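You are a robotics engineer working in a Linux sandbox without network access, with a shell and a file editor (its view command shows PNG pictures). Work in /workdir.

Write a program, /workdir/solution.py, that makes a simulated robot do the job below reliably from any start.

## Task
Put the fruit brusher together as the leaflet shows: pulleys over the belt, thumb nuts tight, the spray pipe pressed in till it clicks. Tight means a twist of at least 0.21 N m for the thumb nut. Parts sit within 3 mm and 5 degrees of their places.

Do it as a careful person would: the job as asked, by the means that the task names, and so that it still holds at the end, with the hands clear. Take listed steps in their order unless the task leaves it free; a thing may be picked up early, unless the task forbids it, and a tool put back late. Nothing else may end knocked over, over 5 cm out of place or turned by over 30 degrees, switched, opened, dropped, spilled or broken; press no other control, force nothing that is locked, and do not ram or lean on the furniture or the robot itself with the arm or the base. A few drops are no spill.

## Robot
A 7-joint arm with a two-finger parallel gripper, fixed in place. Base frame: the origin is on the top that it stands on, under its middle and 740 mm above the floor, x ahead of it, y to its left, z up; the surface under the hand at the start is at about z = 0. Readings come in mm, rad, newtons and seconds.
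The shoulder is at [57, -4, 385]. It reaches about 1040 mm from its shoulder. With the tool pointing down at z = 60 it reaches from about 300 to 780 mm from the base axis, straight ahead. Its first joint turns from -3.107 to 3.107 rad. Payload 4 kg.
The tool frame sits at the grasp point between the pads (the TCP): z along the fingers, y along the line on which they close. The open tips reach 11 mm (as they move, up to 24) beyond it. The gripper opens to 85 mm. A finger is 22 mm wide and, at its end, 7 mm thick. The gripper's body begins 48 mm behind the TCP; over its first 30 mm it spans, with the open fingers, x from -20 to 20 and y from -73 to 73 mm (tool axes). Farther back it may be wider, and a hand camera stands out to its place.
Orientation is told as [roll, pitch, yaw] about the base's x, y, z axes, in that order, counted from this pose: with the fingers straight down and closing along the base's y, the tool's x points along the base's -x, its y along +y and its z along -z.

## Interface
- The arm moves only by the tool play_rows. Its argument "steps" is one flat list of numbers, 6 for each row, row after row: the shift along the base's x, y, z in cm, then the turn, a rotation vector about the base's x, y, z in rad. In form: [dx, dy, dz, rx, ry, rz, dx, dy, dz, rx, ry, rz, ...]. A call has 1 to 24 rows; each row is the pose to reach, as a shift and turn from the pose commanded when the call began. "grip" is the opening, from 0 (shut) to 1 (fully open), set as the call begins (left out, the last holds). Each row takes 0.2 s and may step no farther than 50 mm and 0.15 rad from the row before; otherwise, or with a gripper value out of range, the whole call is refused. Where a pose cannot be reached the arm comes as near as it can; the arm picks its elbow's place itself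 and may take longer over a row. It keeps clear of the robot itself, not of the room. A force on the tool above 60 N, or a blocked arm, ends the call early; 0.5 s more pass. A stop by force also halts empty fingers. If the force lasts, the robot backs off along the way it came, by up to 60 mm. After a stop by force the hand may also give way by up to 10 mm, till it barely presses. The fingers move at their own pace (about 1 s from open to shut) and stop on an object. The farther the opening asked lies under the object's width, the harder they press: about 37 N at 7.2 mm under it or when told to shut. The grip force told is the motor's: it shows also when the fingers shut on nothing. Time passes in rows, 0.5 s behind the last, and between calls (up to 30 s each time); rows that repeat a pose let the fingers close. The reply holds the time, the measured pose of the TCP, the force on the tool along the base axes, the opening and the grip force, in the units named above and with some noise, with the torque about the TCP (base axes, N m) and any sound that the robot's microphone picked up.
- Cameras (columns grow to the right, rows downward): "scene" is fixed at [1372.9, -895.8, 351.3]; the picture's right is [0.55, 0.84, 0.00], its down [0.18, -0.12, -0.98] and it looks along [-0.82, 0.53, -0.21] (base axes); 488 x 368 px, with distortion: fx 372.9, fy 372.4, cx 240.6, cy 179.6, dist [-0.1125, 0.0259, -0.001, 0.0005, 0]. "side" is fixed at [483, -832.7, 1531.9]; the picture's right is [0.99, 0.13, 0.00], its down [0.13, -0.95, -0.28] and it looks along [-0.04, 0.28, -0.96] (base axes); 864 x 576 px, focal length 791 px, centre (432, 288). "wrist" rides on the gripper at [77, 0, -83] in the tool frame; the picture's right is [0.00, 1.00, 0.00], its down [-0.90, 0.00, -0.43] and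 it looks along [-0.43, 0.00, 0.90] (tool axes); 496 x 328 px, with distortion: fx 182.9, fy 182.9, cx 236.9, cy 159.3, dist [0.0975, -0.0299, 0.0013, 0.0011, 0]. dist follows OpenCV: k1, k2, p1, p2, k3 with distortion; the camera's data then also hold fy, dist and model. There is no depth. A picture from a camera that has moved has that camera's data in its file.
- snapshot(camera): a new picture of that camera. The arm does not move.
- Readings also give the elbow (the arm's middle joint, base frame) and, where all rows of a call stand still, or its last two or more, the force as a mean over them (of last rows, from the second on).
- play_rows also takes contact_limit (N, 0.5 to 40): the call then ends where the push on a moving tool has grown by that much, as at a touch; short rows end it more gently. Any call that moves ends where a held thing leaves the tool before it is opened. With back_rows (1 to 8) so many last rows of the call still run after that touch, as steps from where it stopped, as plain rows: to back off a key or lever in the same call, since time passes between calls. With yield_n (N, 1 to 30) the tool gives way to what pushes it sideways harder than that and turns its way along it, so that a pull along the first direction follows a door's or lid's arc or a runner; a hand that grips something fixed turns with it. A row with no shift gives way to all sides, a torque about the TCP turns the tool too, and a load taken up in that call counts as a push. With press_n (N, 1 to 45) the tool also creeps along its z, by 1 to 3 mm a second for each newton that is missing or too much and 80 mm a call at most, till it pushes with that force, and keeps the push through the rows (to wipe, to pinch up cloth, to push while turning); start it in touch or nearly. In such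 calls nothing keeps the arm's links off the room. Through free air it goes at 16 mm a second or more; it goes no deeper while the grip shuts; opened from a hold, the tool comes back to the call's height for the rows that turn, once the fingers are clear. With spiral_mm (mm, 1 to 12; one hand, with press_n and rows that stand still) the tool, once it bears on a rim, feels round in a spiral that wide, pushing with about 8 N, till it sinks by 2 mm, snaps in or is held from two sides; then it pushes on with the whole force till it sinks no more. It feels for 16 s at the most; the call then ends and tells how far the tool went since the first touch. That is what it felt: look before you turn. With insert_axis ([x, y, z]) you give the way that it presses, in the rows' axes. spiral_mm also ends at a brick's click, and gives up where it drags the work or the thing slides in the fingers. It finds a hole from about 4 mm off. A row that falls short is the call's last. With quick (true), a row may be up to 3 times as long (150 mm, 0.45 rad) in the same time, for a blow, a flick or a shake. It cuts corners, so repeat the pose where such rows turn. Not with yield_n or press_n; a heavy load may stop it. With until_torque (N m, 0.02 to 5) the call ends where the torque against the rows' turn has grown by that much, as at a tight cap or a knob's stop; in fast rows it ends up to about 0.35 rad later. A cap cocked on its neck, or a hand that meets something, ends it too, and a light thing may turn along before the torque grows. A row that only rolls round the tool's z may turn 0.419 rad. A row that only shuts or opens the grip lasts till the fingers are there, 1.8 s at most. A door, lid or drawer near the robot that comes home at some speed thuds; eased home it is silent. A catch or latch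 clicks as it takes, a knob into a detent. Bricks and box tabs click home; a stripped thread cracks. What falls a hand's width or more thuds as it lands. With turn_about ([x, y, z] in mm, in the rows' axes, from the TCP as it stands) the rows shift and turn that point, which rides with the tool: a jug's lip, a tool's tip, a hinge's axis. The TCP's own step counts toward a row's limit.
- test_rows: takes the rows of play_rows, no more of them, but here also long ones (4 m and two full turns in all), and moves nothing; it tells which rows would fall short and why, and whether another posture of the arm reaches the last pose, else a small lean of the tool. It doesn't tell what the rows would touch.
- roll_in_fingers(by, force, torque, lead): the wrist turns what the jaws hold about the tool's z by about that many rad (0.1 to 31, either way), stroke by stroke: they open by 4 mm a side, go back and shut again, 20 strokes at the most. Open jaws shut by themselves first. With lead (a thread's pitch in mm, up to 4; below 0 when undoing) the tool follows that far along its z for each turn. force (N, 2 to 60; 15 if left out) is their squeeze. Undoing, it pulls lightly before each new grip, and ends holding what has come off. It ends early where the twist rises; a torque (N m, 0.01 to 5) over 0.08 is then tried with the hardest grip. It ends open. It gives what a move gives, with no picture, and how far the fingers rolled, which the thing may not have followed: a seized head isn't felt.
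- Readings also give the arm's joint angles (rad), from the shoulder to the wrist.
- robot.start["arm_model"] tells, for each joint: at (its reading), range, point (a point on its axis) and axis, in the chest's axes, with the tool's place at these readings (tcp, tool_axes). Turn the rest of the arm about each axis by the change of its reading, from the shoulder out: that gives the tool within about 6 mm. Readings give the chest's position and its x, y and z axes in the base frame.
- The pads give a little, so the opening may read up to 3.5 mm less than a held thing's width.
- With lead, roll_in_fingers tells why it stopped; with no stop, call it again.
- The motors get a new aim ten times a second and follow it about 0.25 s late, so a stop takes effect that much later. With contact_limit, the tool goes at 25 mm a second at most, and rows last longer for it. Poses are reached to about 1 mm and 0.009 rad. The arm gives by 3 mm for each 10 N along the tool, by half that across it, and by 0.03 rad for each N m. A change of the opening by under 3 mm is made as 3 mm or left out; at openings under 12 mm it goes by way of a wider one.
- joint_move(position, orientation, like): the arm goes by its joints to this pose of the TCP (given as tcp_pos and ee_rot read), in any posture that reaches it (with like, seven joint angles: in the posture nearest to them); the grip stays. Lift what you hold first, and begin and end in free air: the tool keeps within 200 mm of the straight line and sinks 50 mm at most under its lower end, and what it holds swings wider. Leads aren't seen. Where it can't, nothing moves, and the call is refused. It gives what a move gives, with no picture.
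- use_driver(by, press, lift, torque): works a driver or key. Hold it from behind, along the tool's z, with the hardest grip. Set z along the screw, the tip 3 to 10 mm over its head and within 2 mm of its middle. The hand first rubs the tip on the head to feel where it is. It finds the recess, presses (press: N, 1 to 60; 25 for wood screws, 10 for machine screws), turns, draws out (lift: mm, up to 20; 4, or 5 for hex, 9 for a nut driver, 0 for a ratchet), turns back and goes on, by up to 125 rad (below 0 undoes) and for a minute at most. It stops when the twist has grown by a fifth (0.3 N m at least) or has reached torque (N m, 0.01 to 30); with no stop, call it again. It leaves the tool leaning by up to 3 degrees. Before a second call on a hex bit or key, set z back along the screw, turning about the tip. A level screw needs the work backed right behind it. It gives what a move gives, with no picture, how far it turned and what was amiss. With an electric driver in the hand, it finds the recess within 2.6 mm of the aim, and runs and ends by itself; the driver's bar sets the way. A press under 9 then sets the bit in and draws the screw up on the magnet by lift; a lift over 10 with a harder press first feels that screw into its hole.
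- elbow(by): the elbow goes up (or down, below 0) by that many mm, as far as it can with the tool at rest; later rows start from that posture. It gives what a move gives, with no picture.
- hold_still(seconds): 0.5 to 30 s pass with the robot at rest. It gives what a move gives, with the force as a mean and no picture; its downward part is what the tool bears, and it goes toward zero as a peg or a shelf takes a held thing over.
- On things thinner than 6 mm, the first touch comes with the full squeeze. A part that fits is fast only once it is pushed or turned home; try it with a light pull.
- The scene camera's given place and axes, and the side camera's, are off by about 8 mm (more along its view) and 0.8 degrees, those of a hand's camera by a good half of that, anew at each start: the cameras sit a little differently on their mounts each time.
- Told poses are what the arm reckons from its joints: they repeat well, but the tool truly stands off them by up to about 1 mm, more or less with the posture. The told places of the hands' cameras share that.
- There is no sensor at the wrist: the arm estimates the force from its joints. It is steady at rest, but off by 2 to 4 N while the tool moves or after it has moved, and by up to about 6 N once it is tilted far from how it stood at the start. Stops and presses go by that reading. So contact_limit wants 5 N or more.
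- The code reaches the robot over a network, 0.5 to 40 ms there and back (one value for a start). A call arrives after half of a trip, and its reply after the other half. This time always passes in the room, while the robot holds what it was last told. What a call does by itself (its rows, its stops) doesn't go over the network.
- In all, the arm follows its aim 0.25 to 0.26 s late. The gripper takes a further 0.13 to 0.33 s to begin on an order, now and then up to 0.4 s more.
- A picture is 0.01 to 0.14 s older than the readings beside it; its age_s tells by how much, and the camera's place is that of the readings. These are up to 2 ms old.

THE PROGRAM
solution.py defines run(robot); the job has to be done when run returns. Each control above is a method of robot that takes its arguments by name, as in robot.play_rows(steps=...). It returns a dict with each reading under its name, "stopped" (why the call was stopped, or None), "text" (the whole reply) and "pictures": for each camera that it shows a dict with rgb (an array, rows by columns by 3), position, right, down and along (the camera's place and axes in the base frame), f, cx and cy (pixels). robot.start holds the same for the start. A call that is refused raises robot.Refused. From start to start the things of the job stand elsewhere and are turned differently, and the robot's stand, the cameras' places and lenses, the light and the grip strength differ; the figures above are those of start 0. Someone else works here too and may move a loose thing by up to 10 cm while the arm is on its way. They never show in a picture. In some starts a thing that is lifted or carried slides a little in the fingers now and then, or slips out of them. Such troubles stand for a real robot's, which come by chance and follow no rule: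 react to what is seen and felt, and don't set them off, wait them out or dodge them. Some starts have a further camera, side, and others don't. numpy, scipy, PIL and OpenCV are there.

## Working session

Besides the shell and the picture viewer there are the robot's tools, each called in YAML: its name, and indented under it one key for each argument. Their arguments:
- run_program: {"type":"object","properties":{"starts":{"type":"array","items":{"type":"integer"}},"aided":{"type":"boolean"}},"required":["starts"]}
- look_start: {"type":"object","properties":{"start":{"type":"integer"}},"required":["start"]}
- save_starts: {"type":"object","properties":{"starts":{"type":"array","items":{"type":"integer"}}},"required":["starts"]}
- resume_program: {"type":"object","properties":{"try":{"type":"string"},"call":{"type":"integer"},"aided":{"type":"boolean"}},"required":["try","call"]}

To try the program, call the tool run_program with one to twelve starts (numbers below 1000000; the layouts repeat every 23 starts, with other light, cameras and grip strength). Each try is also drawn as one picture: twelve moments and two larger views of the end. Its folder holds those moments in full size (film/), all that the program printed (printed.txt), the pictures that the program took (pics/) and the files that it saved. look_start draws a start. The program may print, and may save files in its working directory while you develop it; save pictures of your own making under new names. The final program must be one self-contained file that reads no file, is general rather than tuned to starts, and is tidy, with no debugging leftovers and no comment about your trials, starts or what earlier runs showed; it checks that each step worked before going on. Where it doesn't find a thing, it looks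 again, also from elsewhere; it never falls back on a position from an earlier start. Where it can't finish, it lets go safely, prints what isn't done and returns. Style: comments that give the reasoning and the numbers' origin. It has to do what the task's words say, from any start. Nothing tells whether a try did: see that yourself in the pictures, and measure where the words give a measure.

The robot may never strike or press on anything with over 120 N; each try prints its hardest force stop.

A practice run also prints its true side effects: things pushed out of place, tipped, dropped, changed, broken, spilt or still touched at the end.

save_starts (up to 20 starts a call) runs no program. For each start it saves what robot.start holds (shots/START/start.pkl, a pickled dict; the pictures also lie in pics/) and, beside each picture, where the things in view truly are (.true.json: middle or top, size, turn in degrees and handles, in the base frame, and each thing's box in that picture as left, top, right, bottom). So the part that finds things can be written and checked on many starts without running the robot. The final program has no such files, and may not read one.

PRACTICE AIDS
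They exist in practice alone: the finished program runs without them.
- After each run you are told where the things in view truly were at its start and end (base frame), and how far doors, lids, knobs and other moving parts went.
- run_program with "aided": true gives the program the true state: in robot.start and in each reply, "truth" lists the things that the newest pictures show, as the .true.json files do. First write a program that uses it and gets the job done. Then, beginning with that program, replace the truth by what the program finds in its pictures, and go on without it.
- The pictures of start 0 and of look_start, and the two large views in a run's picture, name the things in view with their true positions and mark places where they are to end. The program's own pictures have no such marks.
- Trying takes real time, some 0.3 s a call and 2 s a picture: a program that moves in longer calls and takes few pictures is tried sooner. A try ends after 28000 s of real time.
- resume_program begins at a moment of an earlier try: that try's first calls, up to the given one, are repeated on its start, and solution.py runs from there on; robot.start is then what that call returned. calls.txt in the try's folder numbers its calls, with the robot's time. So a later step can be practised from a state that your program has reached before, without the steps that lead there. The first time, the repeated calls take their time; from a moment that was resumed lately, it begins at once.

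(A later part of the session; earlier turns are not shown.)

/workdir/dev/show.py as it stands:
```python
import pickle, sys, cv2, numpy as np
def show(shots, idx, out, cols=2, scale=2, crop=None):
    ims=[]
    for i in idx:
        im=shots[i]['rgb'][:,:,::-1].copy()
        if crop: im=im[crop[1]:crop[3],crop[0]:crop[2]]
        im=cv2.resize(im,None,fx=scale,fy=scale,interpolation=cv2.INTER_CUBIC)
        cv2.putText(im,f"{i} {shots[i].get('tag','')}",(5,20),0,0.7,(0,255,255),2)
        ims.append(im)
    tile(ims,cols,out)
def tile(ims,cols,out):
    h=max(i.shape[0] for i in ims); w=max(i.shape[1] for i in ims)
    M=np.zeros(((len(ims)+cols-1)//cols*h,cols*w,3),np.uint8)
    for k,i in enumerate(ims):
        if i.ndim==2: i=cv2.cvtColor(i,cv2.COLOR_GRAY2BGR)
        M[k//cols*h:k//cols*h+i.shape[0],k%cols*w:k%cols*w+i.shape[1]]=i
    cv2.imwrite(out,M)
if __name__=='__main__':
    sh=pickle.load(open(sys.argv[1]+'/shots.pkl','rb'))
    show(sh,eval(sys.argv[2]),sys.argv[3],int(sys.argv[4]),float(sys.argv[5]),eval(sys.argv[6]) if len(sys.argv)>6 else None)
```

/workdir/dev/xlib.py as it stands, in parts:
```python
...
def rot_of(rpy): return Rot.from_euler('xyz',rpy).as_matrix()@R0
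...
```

View /workdir/v/a.png

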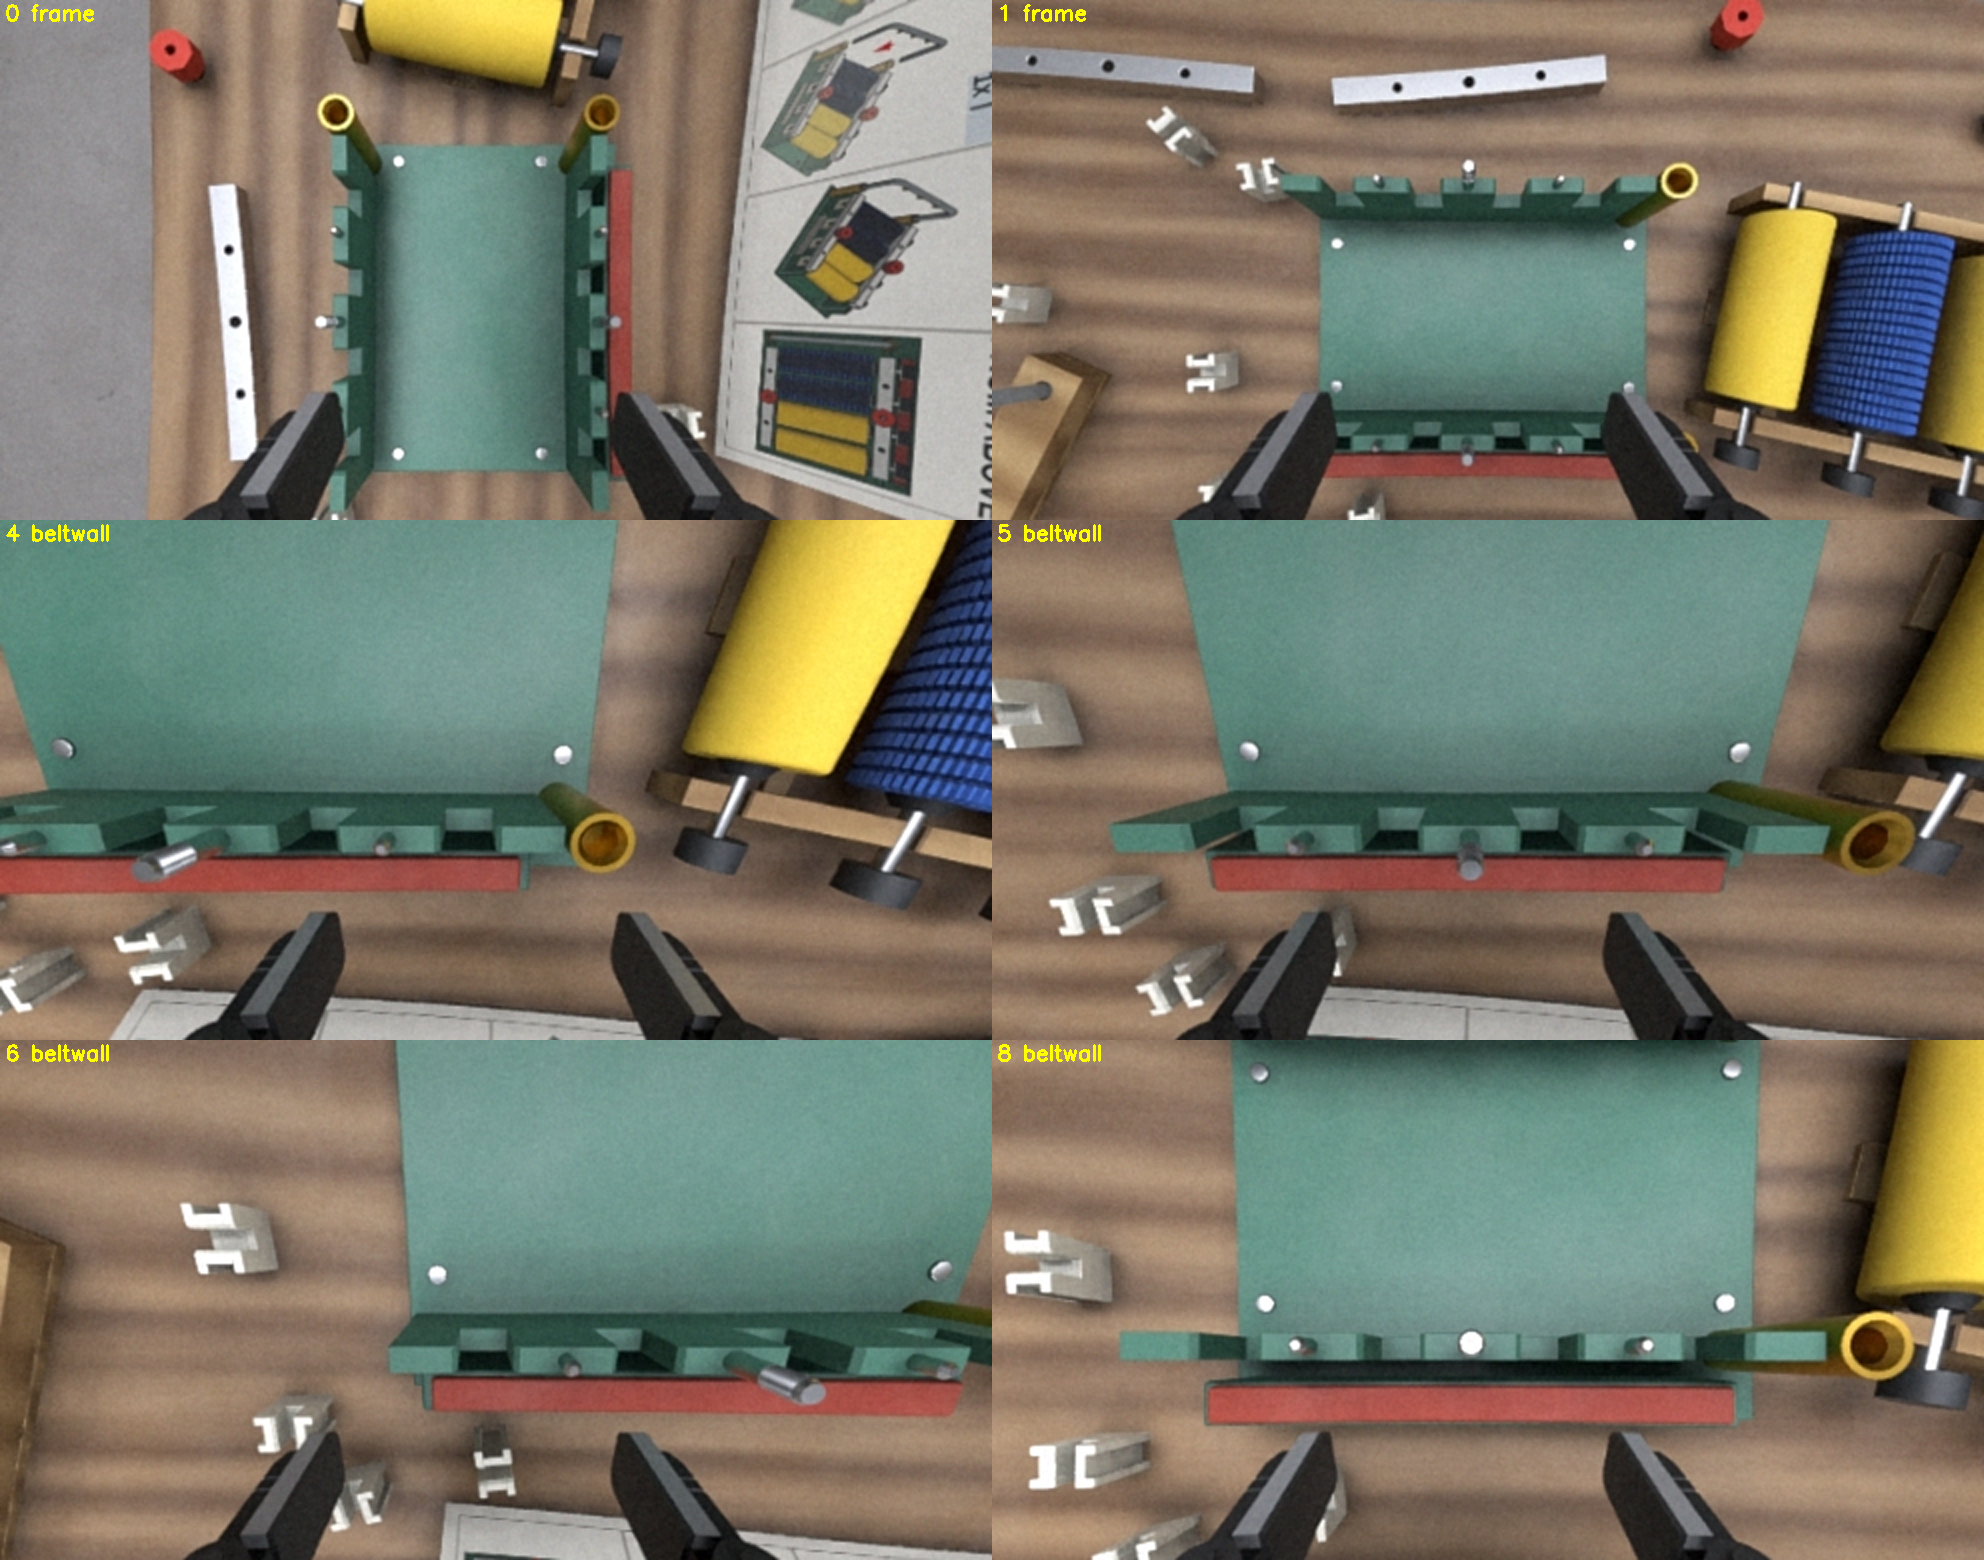

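View /workdir/v/b.png

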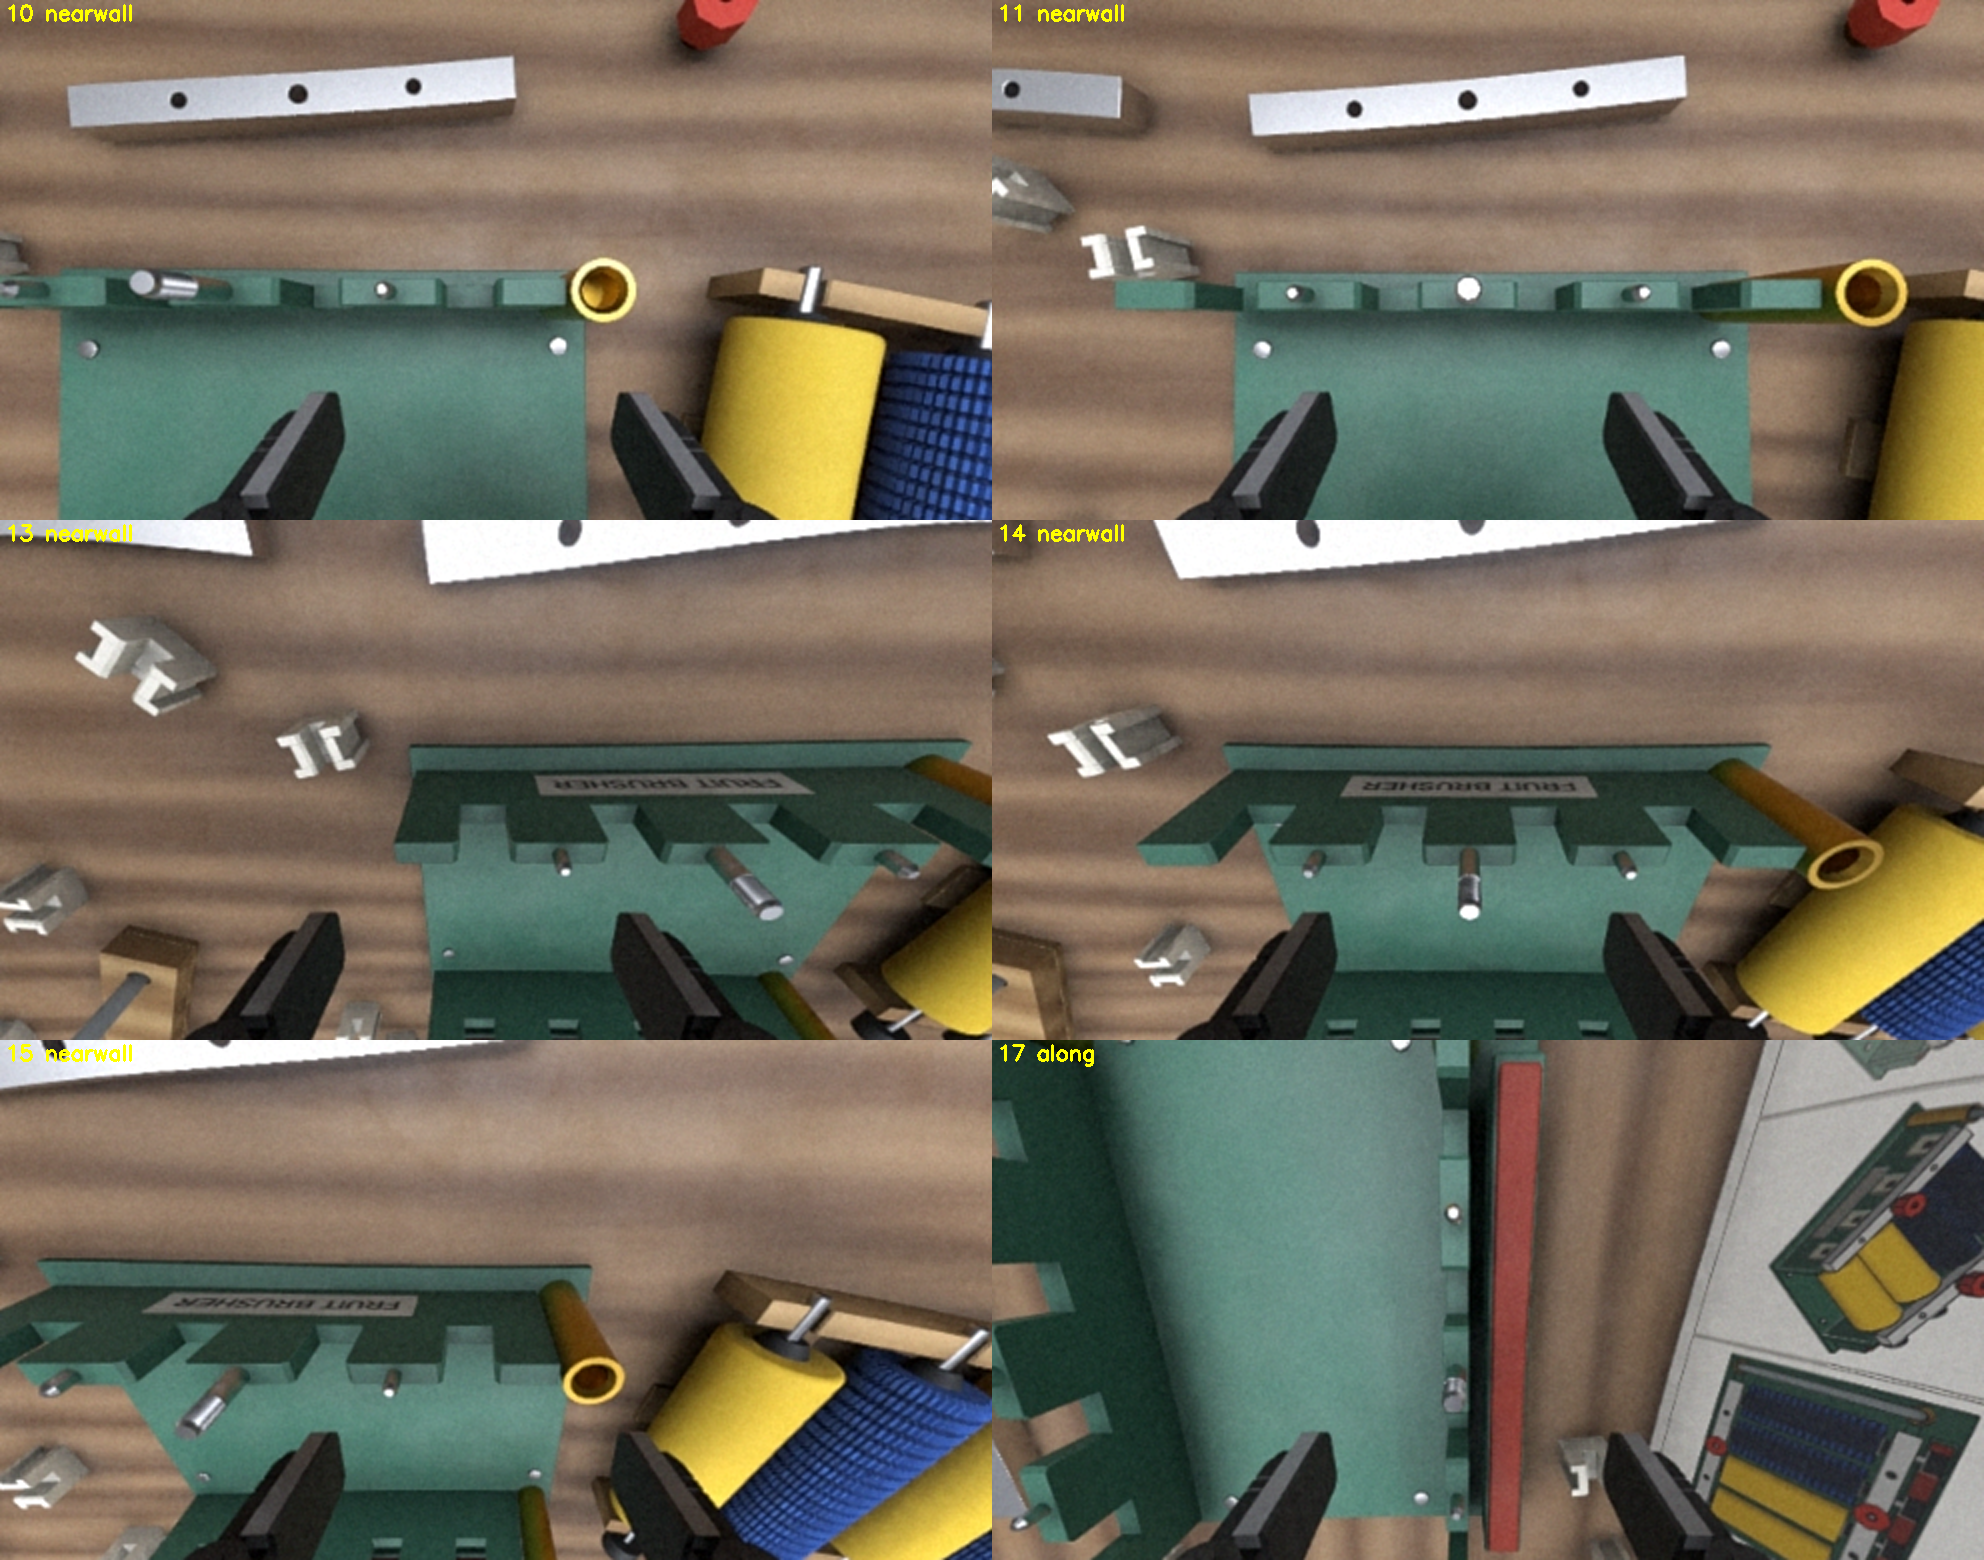

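```bash
cd /workdir; python3 dev/show.py runs/006_start0 "[22,23,24,25,26,29,30,31]" v/a.png 4 5 "(190,110,290,210)"; python3 dev/show.py runs/006_start0 "[33,34,35,36,37,38,39,40]" v/b.png 3 1.35 "(0,0,496,300)"
```

```text
(no output)
```

View /workdir/v/a.png

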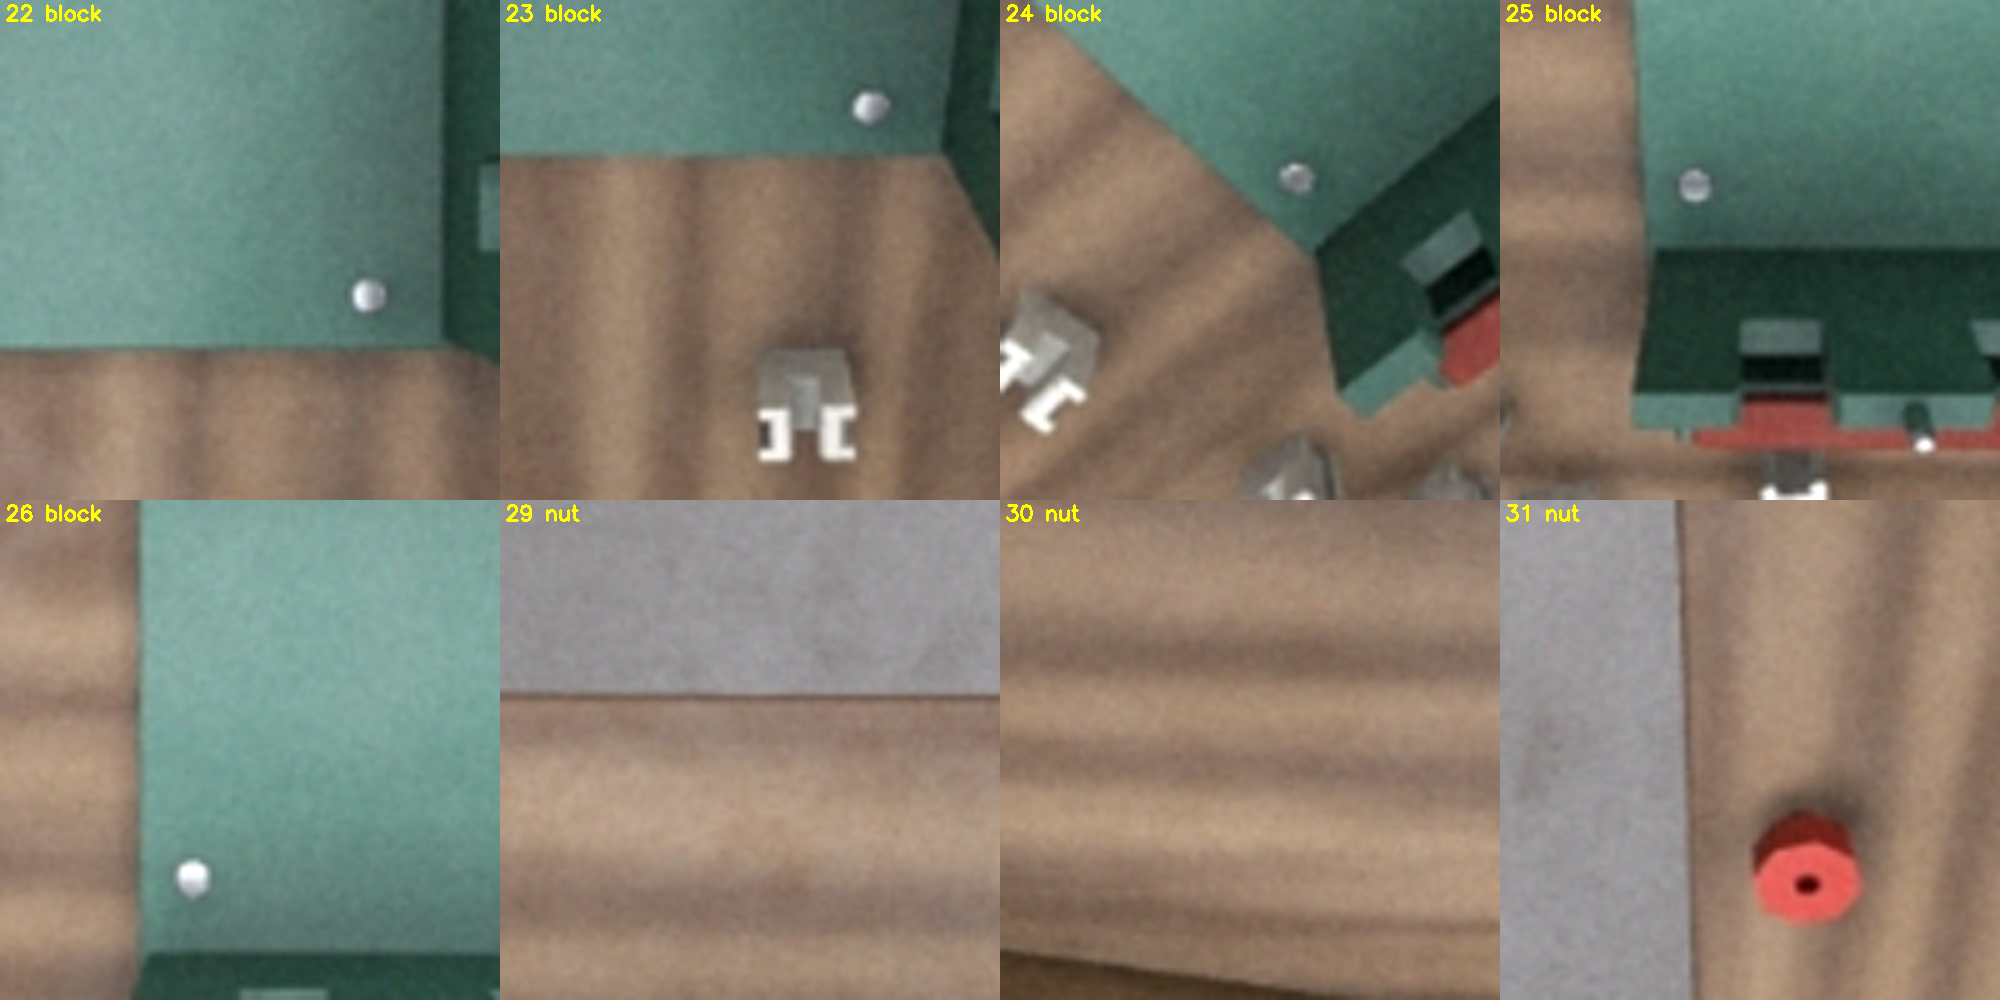

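View /workdir/v/b.png

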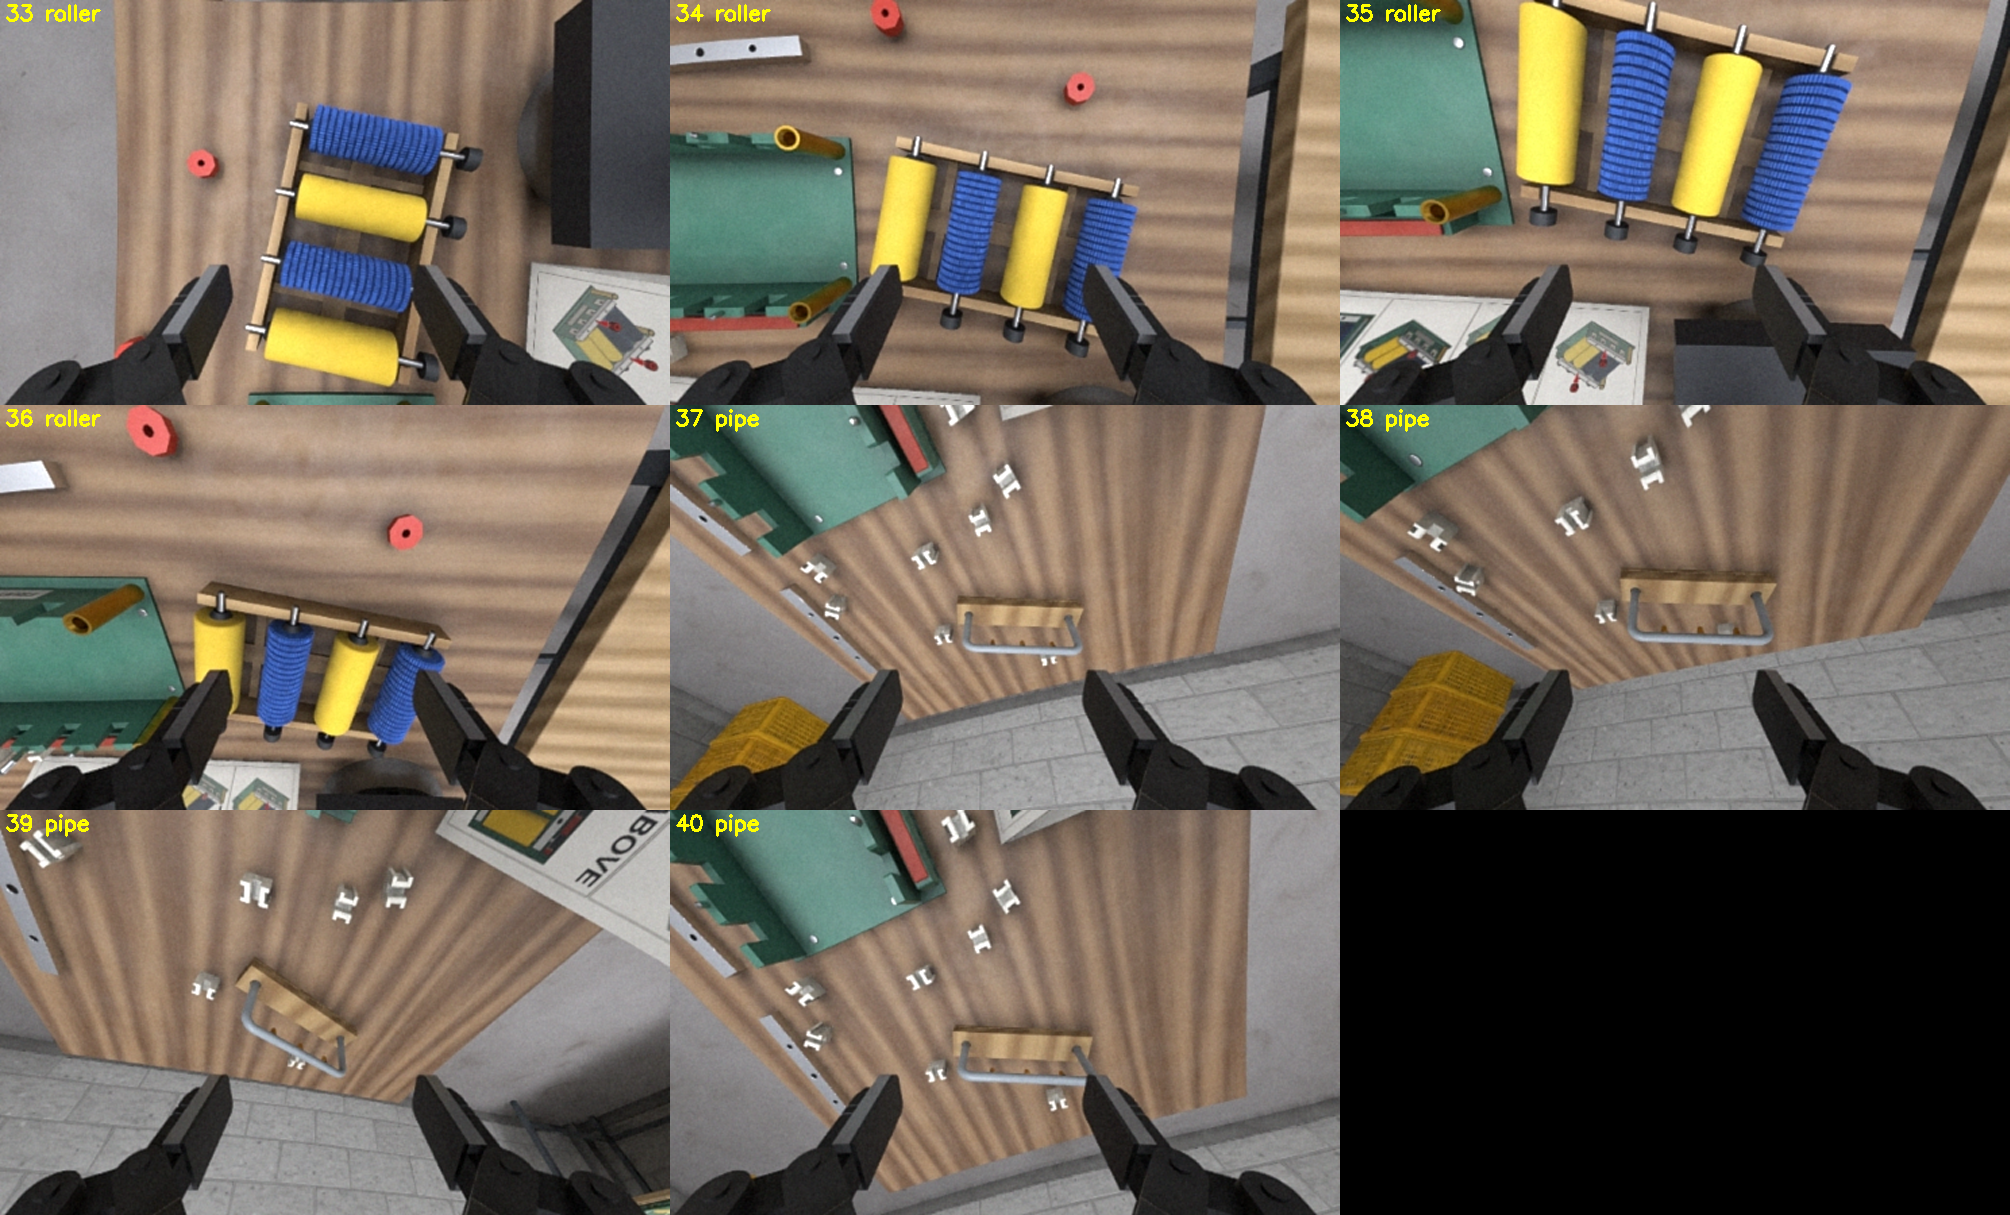

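```bash
cd /workdir; python3 - <<'E'
import pickle, numpy as np
import sys; sys.path.insert(0,'dev')
from xlib import *
np.set_printoptions(precision=2,suppress=True,linewidth=200)
sh=pickle.load(open('runs/006_start0/shots.pkl','rb'))
for i,s in enumerate(sh):
    R=rot_of(s['rot']); p=np.array(s['tcp'])
    al=s['along']; c=s['position']
    print(i,s['tag'],p,np.array(s['rot']),np.array(s['q']),'cam in tool',R.T@(c-p), 'axis@z50',(c+al*(50-c[2])/al[2])[:2])
E
```

```text
0 frame [ 494.2 -330.6  212.3] [-0.    0.45 -0.  ] [-0.45  1.04  0.22  0.89  0.06  1.6  -2.56] cam in tool [ 76.07  -0.26 -82.27] axis@z50 [ 459.98 -330.43]
1 frame [ 460.  -296.2  212.4] [-0.    0.45  1.57] [-0.37  0.58  0.03  1.87  0.72  0.63 -1.76] cam in tool [ 76.66  -0.09 -82.17] axis@z50 [ 460.32 -329.92]
2 frame [ 425.9 -330.   211.9] [-0.    0.45 -3.14] [-1.65  0.88 -1.11  1.94  0.92  0.55  0.1 ] cam in tool [ 76.59   0.26 -82.02] axis@z50 [ 460.48 -329.24]
3 frame [ 484.2 -353.   242.2] [ 0.    0.45 -0.79] [-0.59  1.11  0.46  0.66 -0.38  1.87 -3.06] cam in tool [ 76.18  -0.26 -82.21] axis@z50 [ 460.5 -328.6]
4 beltwall [ 369.5 -224.5  109.8] [0.   0.14 1.57] [-0.49  0.67  0.05  2.16  0.37  0.26 -1.39] cam in tool [ 77.1   -0.13 -82.15] axis@z50 [ 369.73 -241.39]
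5 beltwall [ 459.9 -224.5  109.7] [0.   0.14 1.57] [-0.44  0.75 -0.02  1.89  0.32  0.46 -1.43] cam in tool [ 77.05  -0.24 -81.85] axis@z50 [ 460.09 -241.41]
6 beltwall [ 549.9 -225.1  109.7] [0.   0.14 1.57] [-0.38  0.87 -0.04  1.57  0.26  0.67 -1.42] cam in tool [ 77.    -0.54 -82.17] axis@z50 [ 550.2  -241.76]
7 beltwall [ 550.  -212.1  102.3] [0.   0.44 1.56] [ 0.01  0.91  0.27  1.69  0.44  0.54 -1.79] cam in tool [ 76.82  -0.3  -81.91] axis@z50 [ 550.13 -245.4 ]
8 beltwall [ 460.1 -210.7  102.3] [-0.01  0.44  1.57] [ 0.09  0.83  0.41  2.01  0.49  0.29 -1.86] cam in tool [ 76.74  -0.34 -81.73] axis@z50 [ 460.5  -244.08]
9 beltwall [ 369.9 -211.1  102.2] [-0.    0.44  1.57] [ 0.18  0.82  0.6   2.3   0.53  0.01 -1.86] cam in tool [ 76.86  -0.39 -82.  ] axis@z50 [ 370.13 -244.5 ]
10 nearwall [ 370.2 -375.5  101.5] [0.   0.44 1.57] [-0.36  0.83  0.44  2.05  0.66  0.06 -1.6 ] cam in tool [ 76.55  -0.13 -81.82] axis@z50 [ 370.15 -408.73]
11 nearwall [ 459.3 -376.9  102. ] [0.   0.44 1.57] [-0.41  0.87  0.22  1.79  0.68  0.34 -1.67] cam in tool [ 76.78  -0.33 -81.82] axis@z50 [ 459.47 -410.28]
12 nearwall [ 549.5 -376.5  101.8] [0.   0.44 1.57] [-0.41  0.97  0.1   1.48  0.6   0.58 -1.61] cam in tool [ 76.84  -0.27 -81.98] axis@z50 [ 549.47 -409.93]
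13 nearwall [ 549.8 -416.5  120.2] [ 0.   -0.16  1.57] [-0.88  1.2  -0.36  0.8   0.22  1.28 -0.92] cam in tool [ 77.38  -0.18 -82.09] axis@z50 [ 550.05 -409.57]
14 nearwall [ 459.8 -417.4  121. ] [-0.   -0.16  1.57] [-1.04  1.05 -0.39  1.16  0.26  1.09 -0.88] cam in tool [ 77.38  -0.11 -81.7 ] axis@z50 [ 460.33 -409.94]
15 nearwall [ 369.9 -416.8  121.1] [-0.   -0.16  1.57] [-1.19  0.95 -0.38  1.42  0.26  0.96 -0.79] cam in tool [ 77.51  -0.01 -81.91] axis@z50 [ 370.13 -409.46]
16 along [ 377.2 -245.9  119.7] [ 0.    0.15 -0.  ] [-0.52  0.73  0.12  1.89  0.    0.64 -2.53] cam in tool [ 76.63  -0.46 -81.96] axis@z50 [ 363.23 -245.69]
17 along [ 476.2 -245.   120.4] [ 0.    0.15 -0.  ] [-0.42  0.85  0.11  1.58 -0.02  0.85 -2.63] cam in tool [ 76.45  -0.29 -82.09] axis@z50 [ 462.73 -244.83]
18 along [ 576.5 -244.9  119.4] [ 0.    0.15 -0.  ] [-0.36  1.01  0.1   1.18 -0.03  1.09 -2.7 ] cam in tool [ 76.51   0.01 -81.99] axis@z50 [ 562.23 -244.33]
19 along [ 377.5 -409.3  119.4] [ 0.    0.15 -0.  ] [-0.78  0.89  0.12  1.48  0.02  0.87 -2.3 ] cam in tool [ 76.68  -0.46 -82.22] axis@z50 [ 363.36 -409.14]
20 along [ 476.4 -410.9  119.5] [ 0.    0.15 -0.  ] [-0.68  1.02  0.11  1.15  0.    1.08 -2.4 ] cam in tool [ 76.59  -0.56 -82.33] axis@z50 [ 462.53 -410.76]
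21 along [ 576.1 -410.4  119.9] [ 0.    0.15 -0.  ] [-0.6   1.23  0.13  0.65 -0.04  1.38 -2.49] cam in tool [ 76.41  -0.49 -82.  ] axis@z50 [ 562.14 -410.29]
22 block [ 591.4 -310.9  153.2] [-0.    0.45 -0.  ] [-0.43  1.48  0.18  0.05  0.03  2.01 -2.65] cam in tool [ 76.12  -0.2  -82.24] axis@z50 [ 558.08 -310.87]
23 block [ 567.2 -310.6  162.8] [ 0.   -0.06  0.  ] [-0.54  0.88  0.05  1.31 -0.09  0.91 -2.52] cam in tool [ 76.76  -0.2  -82.19] axis@z50 [ 590.32 -310.28]
24 block [ 564.2 -303.4  163.2] [-0.   -0.06  0.78] [-0.65  0.89 -0.14  1.29  0.07  0.95 -1.84] cam in tool [ 76.95  -0.56 -82.4 ] axis@z50 [ 581.1  -286.96]
25 block [ 557.4 -300.8  162.8] [-0.   -0.06  1.57] [-0.74  0.93 -0.34  1.26  0.26  1.03 -1.18] cam in tool [ 77.22  -0.21 -82.15] axis@z50 [ 557.89 -277.56]
26 block [ 557.4 -277.   153.2] [0.   0.44 1.57] [-0.25  0.83  0.06  1.59  0.62  0.69 -1.77] cam in tool [ 76.42  -0.26 -82.25] axis@z50 [ 557.66 -309.68]
27 bar [ 355.  -510.7  146.9] [0.   0.44 1.57] [-0.83  0.79  0.13  1.74  0.59  0.32 -1.21] cam in tool [ 76.65  -0.36 -81.81] axis@z50 [ 355.44 -543.82]
28 bar [ 355.1 -534.3  157.4] [ 0.   -0.05  1.57] [-1.19  1.   -0.25  1.09  0.2   1.13 -0.61] cam in tool [ 77.39  -0.28 -82.  ] axis@z50 [ 355.34 -514.47]
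29 nut [ 146.  -550.4  139.3] [0.   0.44 1.57] [-1.3   0.73  0.1   1.93  0.48  0.05 -0.69] cam in tool [ 76.81  -0.06 -81.88] axis@z50 [ 145.93 -583.99]
30 nut [ 146.8 -575.3  153.4] [ 0.   -0.15  1.57] [-1.5   1.01 -0.16  1.08  0.12  1.22 -0.22] cam in tool [ 77.15   0.13 -82.13] axis@z50 [ 146.71 -545.79]
31 nut [ 156.  -584.7  153. ] [ 0.   -0.16 -0.  ] [-1.42  0.91  0.13  1.29 -0.32  0.96 -1.45] cam in tool [ 77.1   -0.16 -82.17] axis@z50 [ 185.18 -584.33]
32 roller [ 128.7 -351.1  321. ] [-0.01  0.43 -0.  ] [-0.69  0.37  0.48  1.84  0.25  1.16 -2.1 ] cam in tool [ 76.3   -0.48 -82.35] axis@z50 [  97.69 -351.44]
33 roller [ 128.9 -350.6  210.2] [0.   0.45 0.  ] [-0.73  0.58  0.45  1.97  0.22  0.85 -2.16] cam in tool [ 76.34  -0.07 -82.03] axis@z50 [  95.14 -349.56]
34 roller [ 135.3 -326.2  223.4] [-0.    0.34  1.57] [-1.28  0.22 -0.03  2.45  0.68  0.18 -0.98] cam in tool [ 77.07  -0.33 -82.28] axis@z50 [ 136.19 -342.76]
35 roller [ 134.9 -246.8  197.5] [-0.    0.15  1.57] [-1.44  0.24 -0.25  2.52  0.43  0.27 -0.79] cam in tool [ 76.96  -0.28 -82.15] axis@z50 [ 135.33 -236.64]
36 roller [ 114.2 -450.5  198.7] [-0.   -0.06  1.57] [-1.71  0.66 -0.38  1.71  0.28  0.89 -0.36] cam in tool [ 77.27  -0.28 -82.12] axis@z50 [ 115.14 -407.08]
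37 pipe [ 637.7 -177.9  294.1] [ 0.   -0.26 -0.4 ] [-0.    0.64  0.49  1.42 -0.35  0.9  -2.99] cam in tool [ 76.87  -0.04 -82.13] axis@z50 [ 787.13 -240.01]
38 pipe [ 664.1 -190.   232.8] [-0.   -0.45 -0.4 ] [ 0.06  0.71  0.55  1.63 -0.67  0.5  -2.71] cam in tool [ 76.98  -0.02 -82.08] axis@z50 [ 824.74 -257.64]
39 pipe [ 649.9 -221.9  258.2] [ 0.   -0.35  0.3 ] [-0.33  0.72  0.27  1.38 -0.56  0.89 -2.  ] cam in tool [ 77.19  -0.38 -82.15] axis@z50 [ 807.97 -173.67]
40 pipe [ 688.1 -198.4  272.2] [ 0.   -0.01 -0.4 ] [-0.12  0.99  0.58  0.77 -0.48  1.47 -3.03] cam in tool [ 76.45   0.04 -82.19] axis@z50 [ 753.02 -224.76]
```

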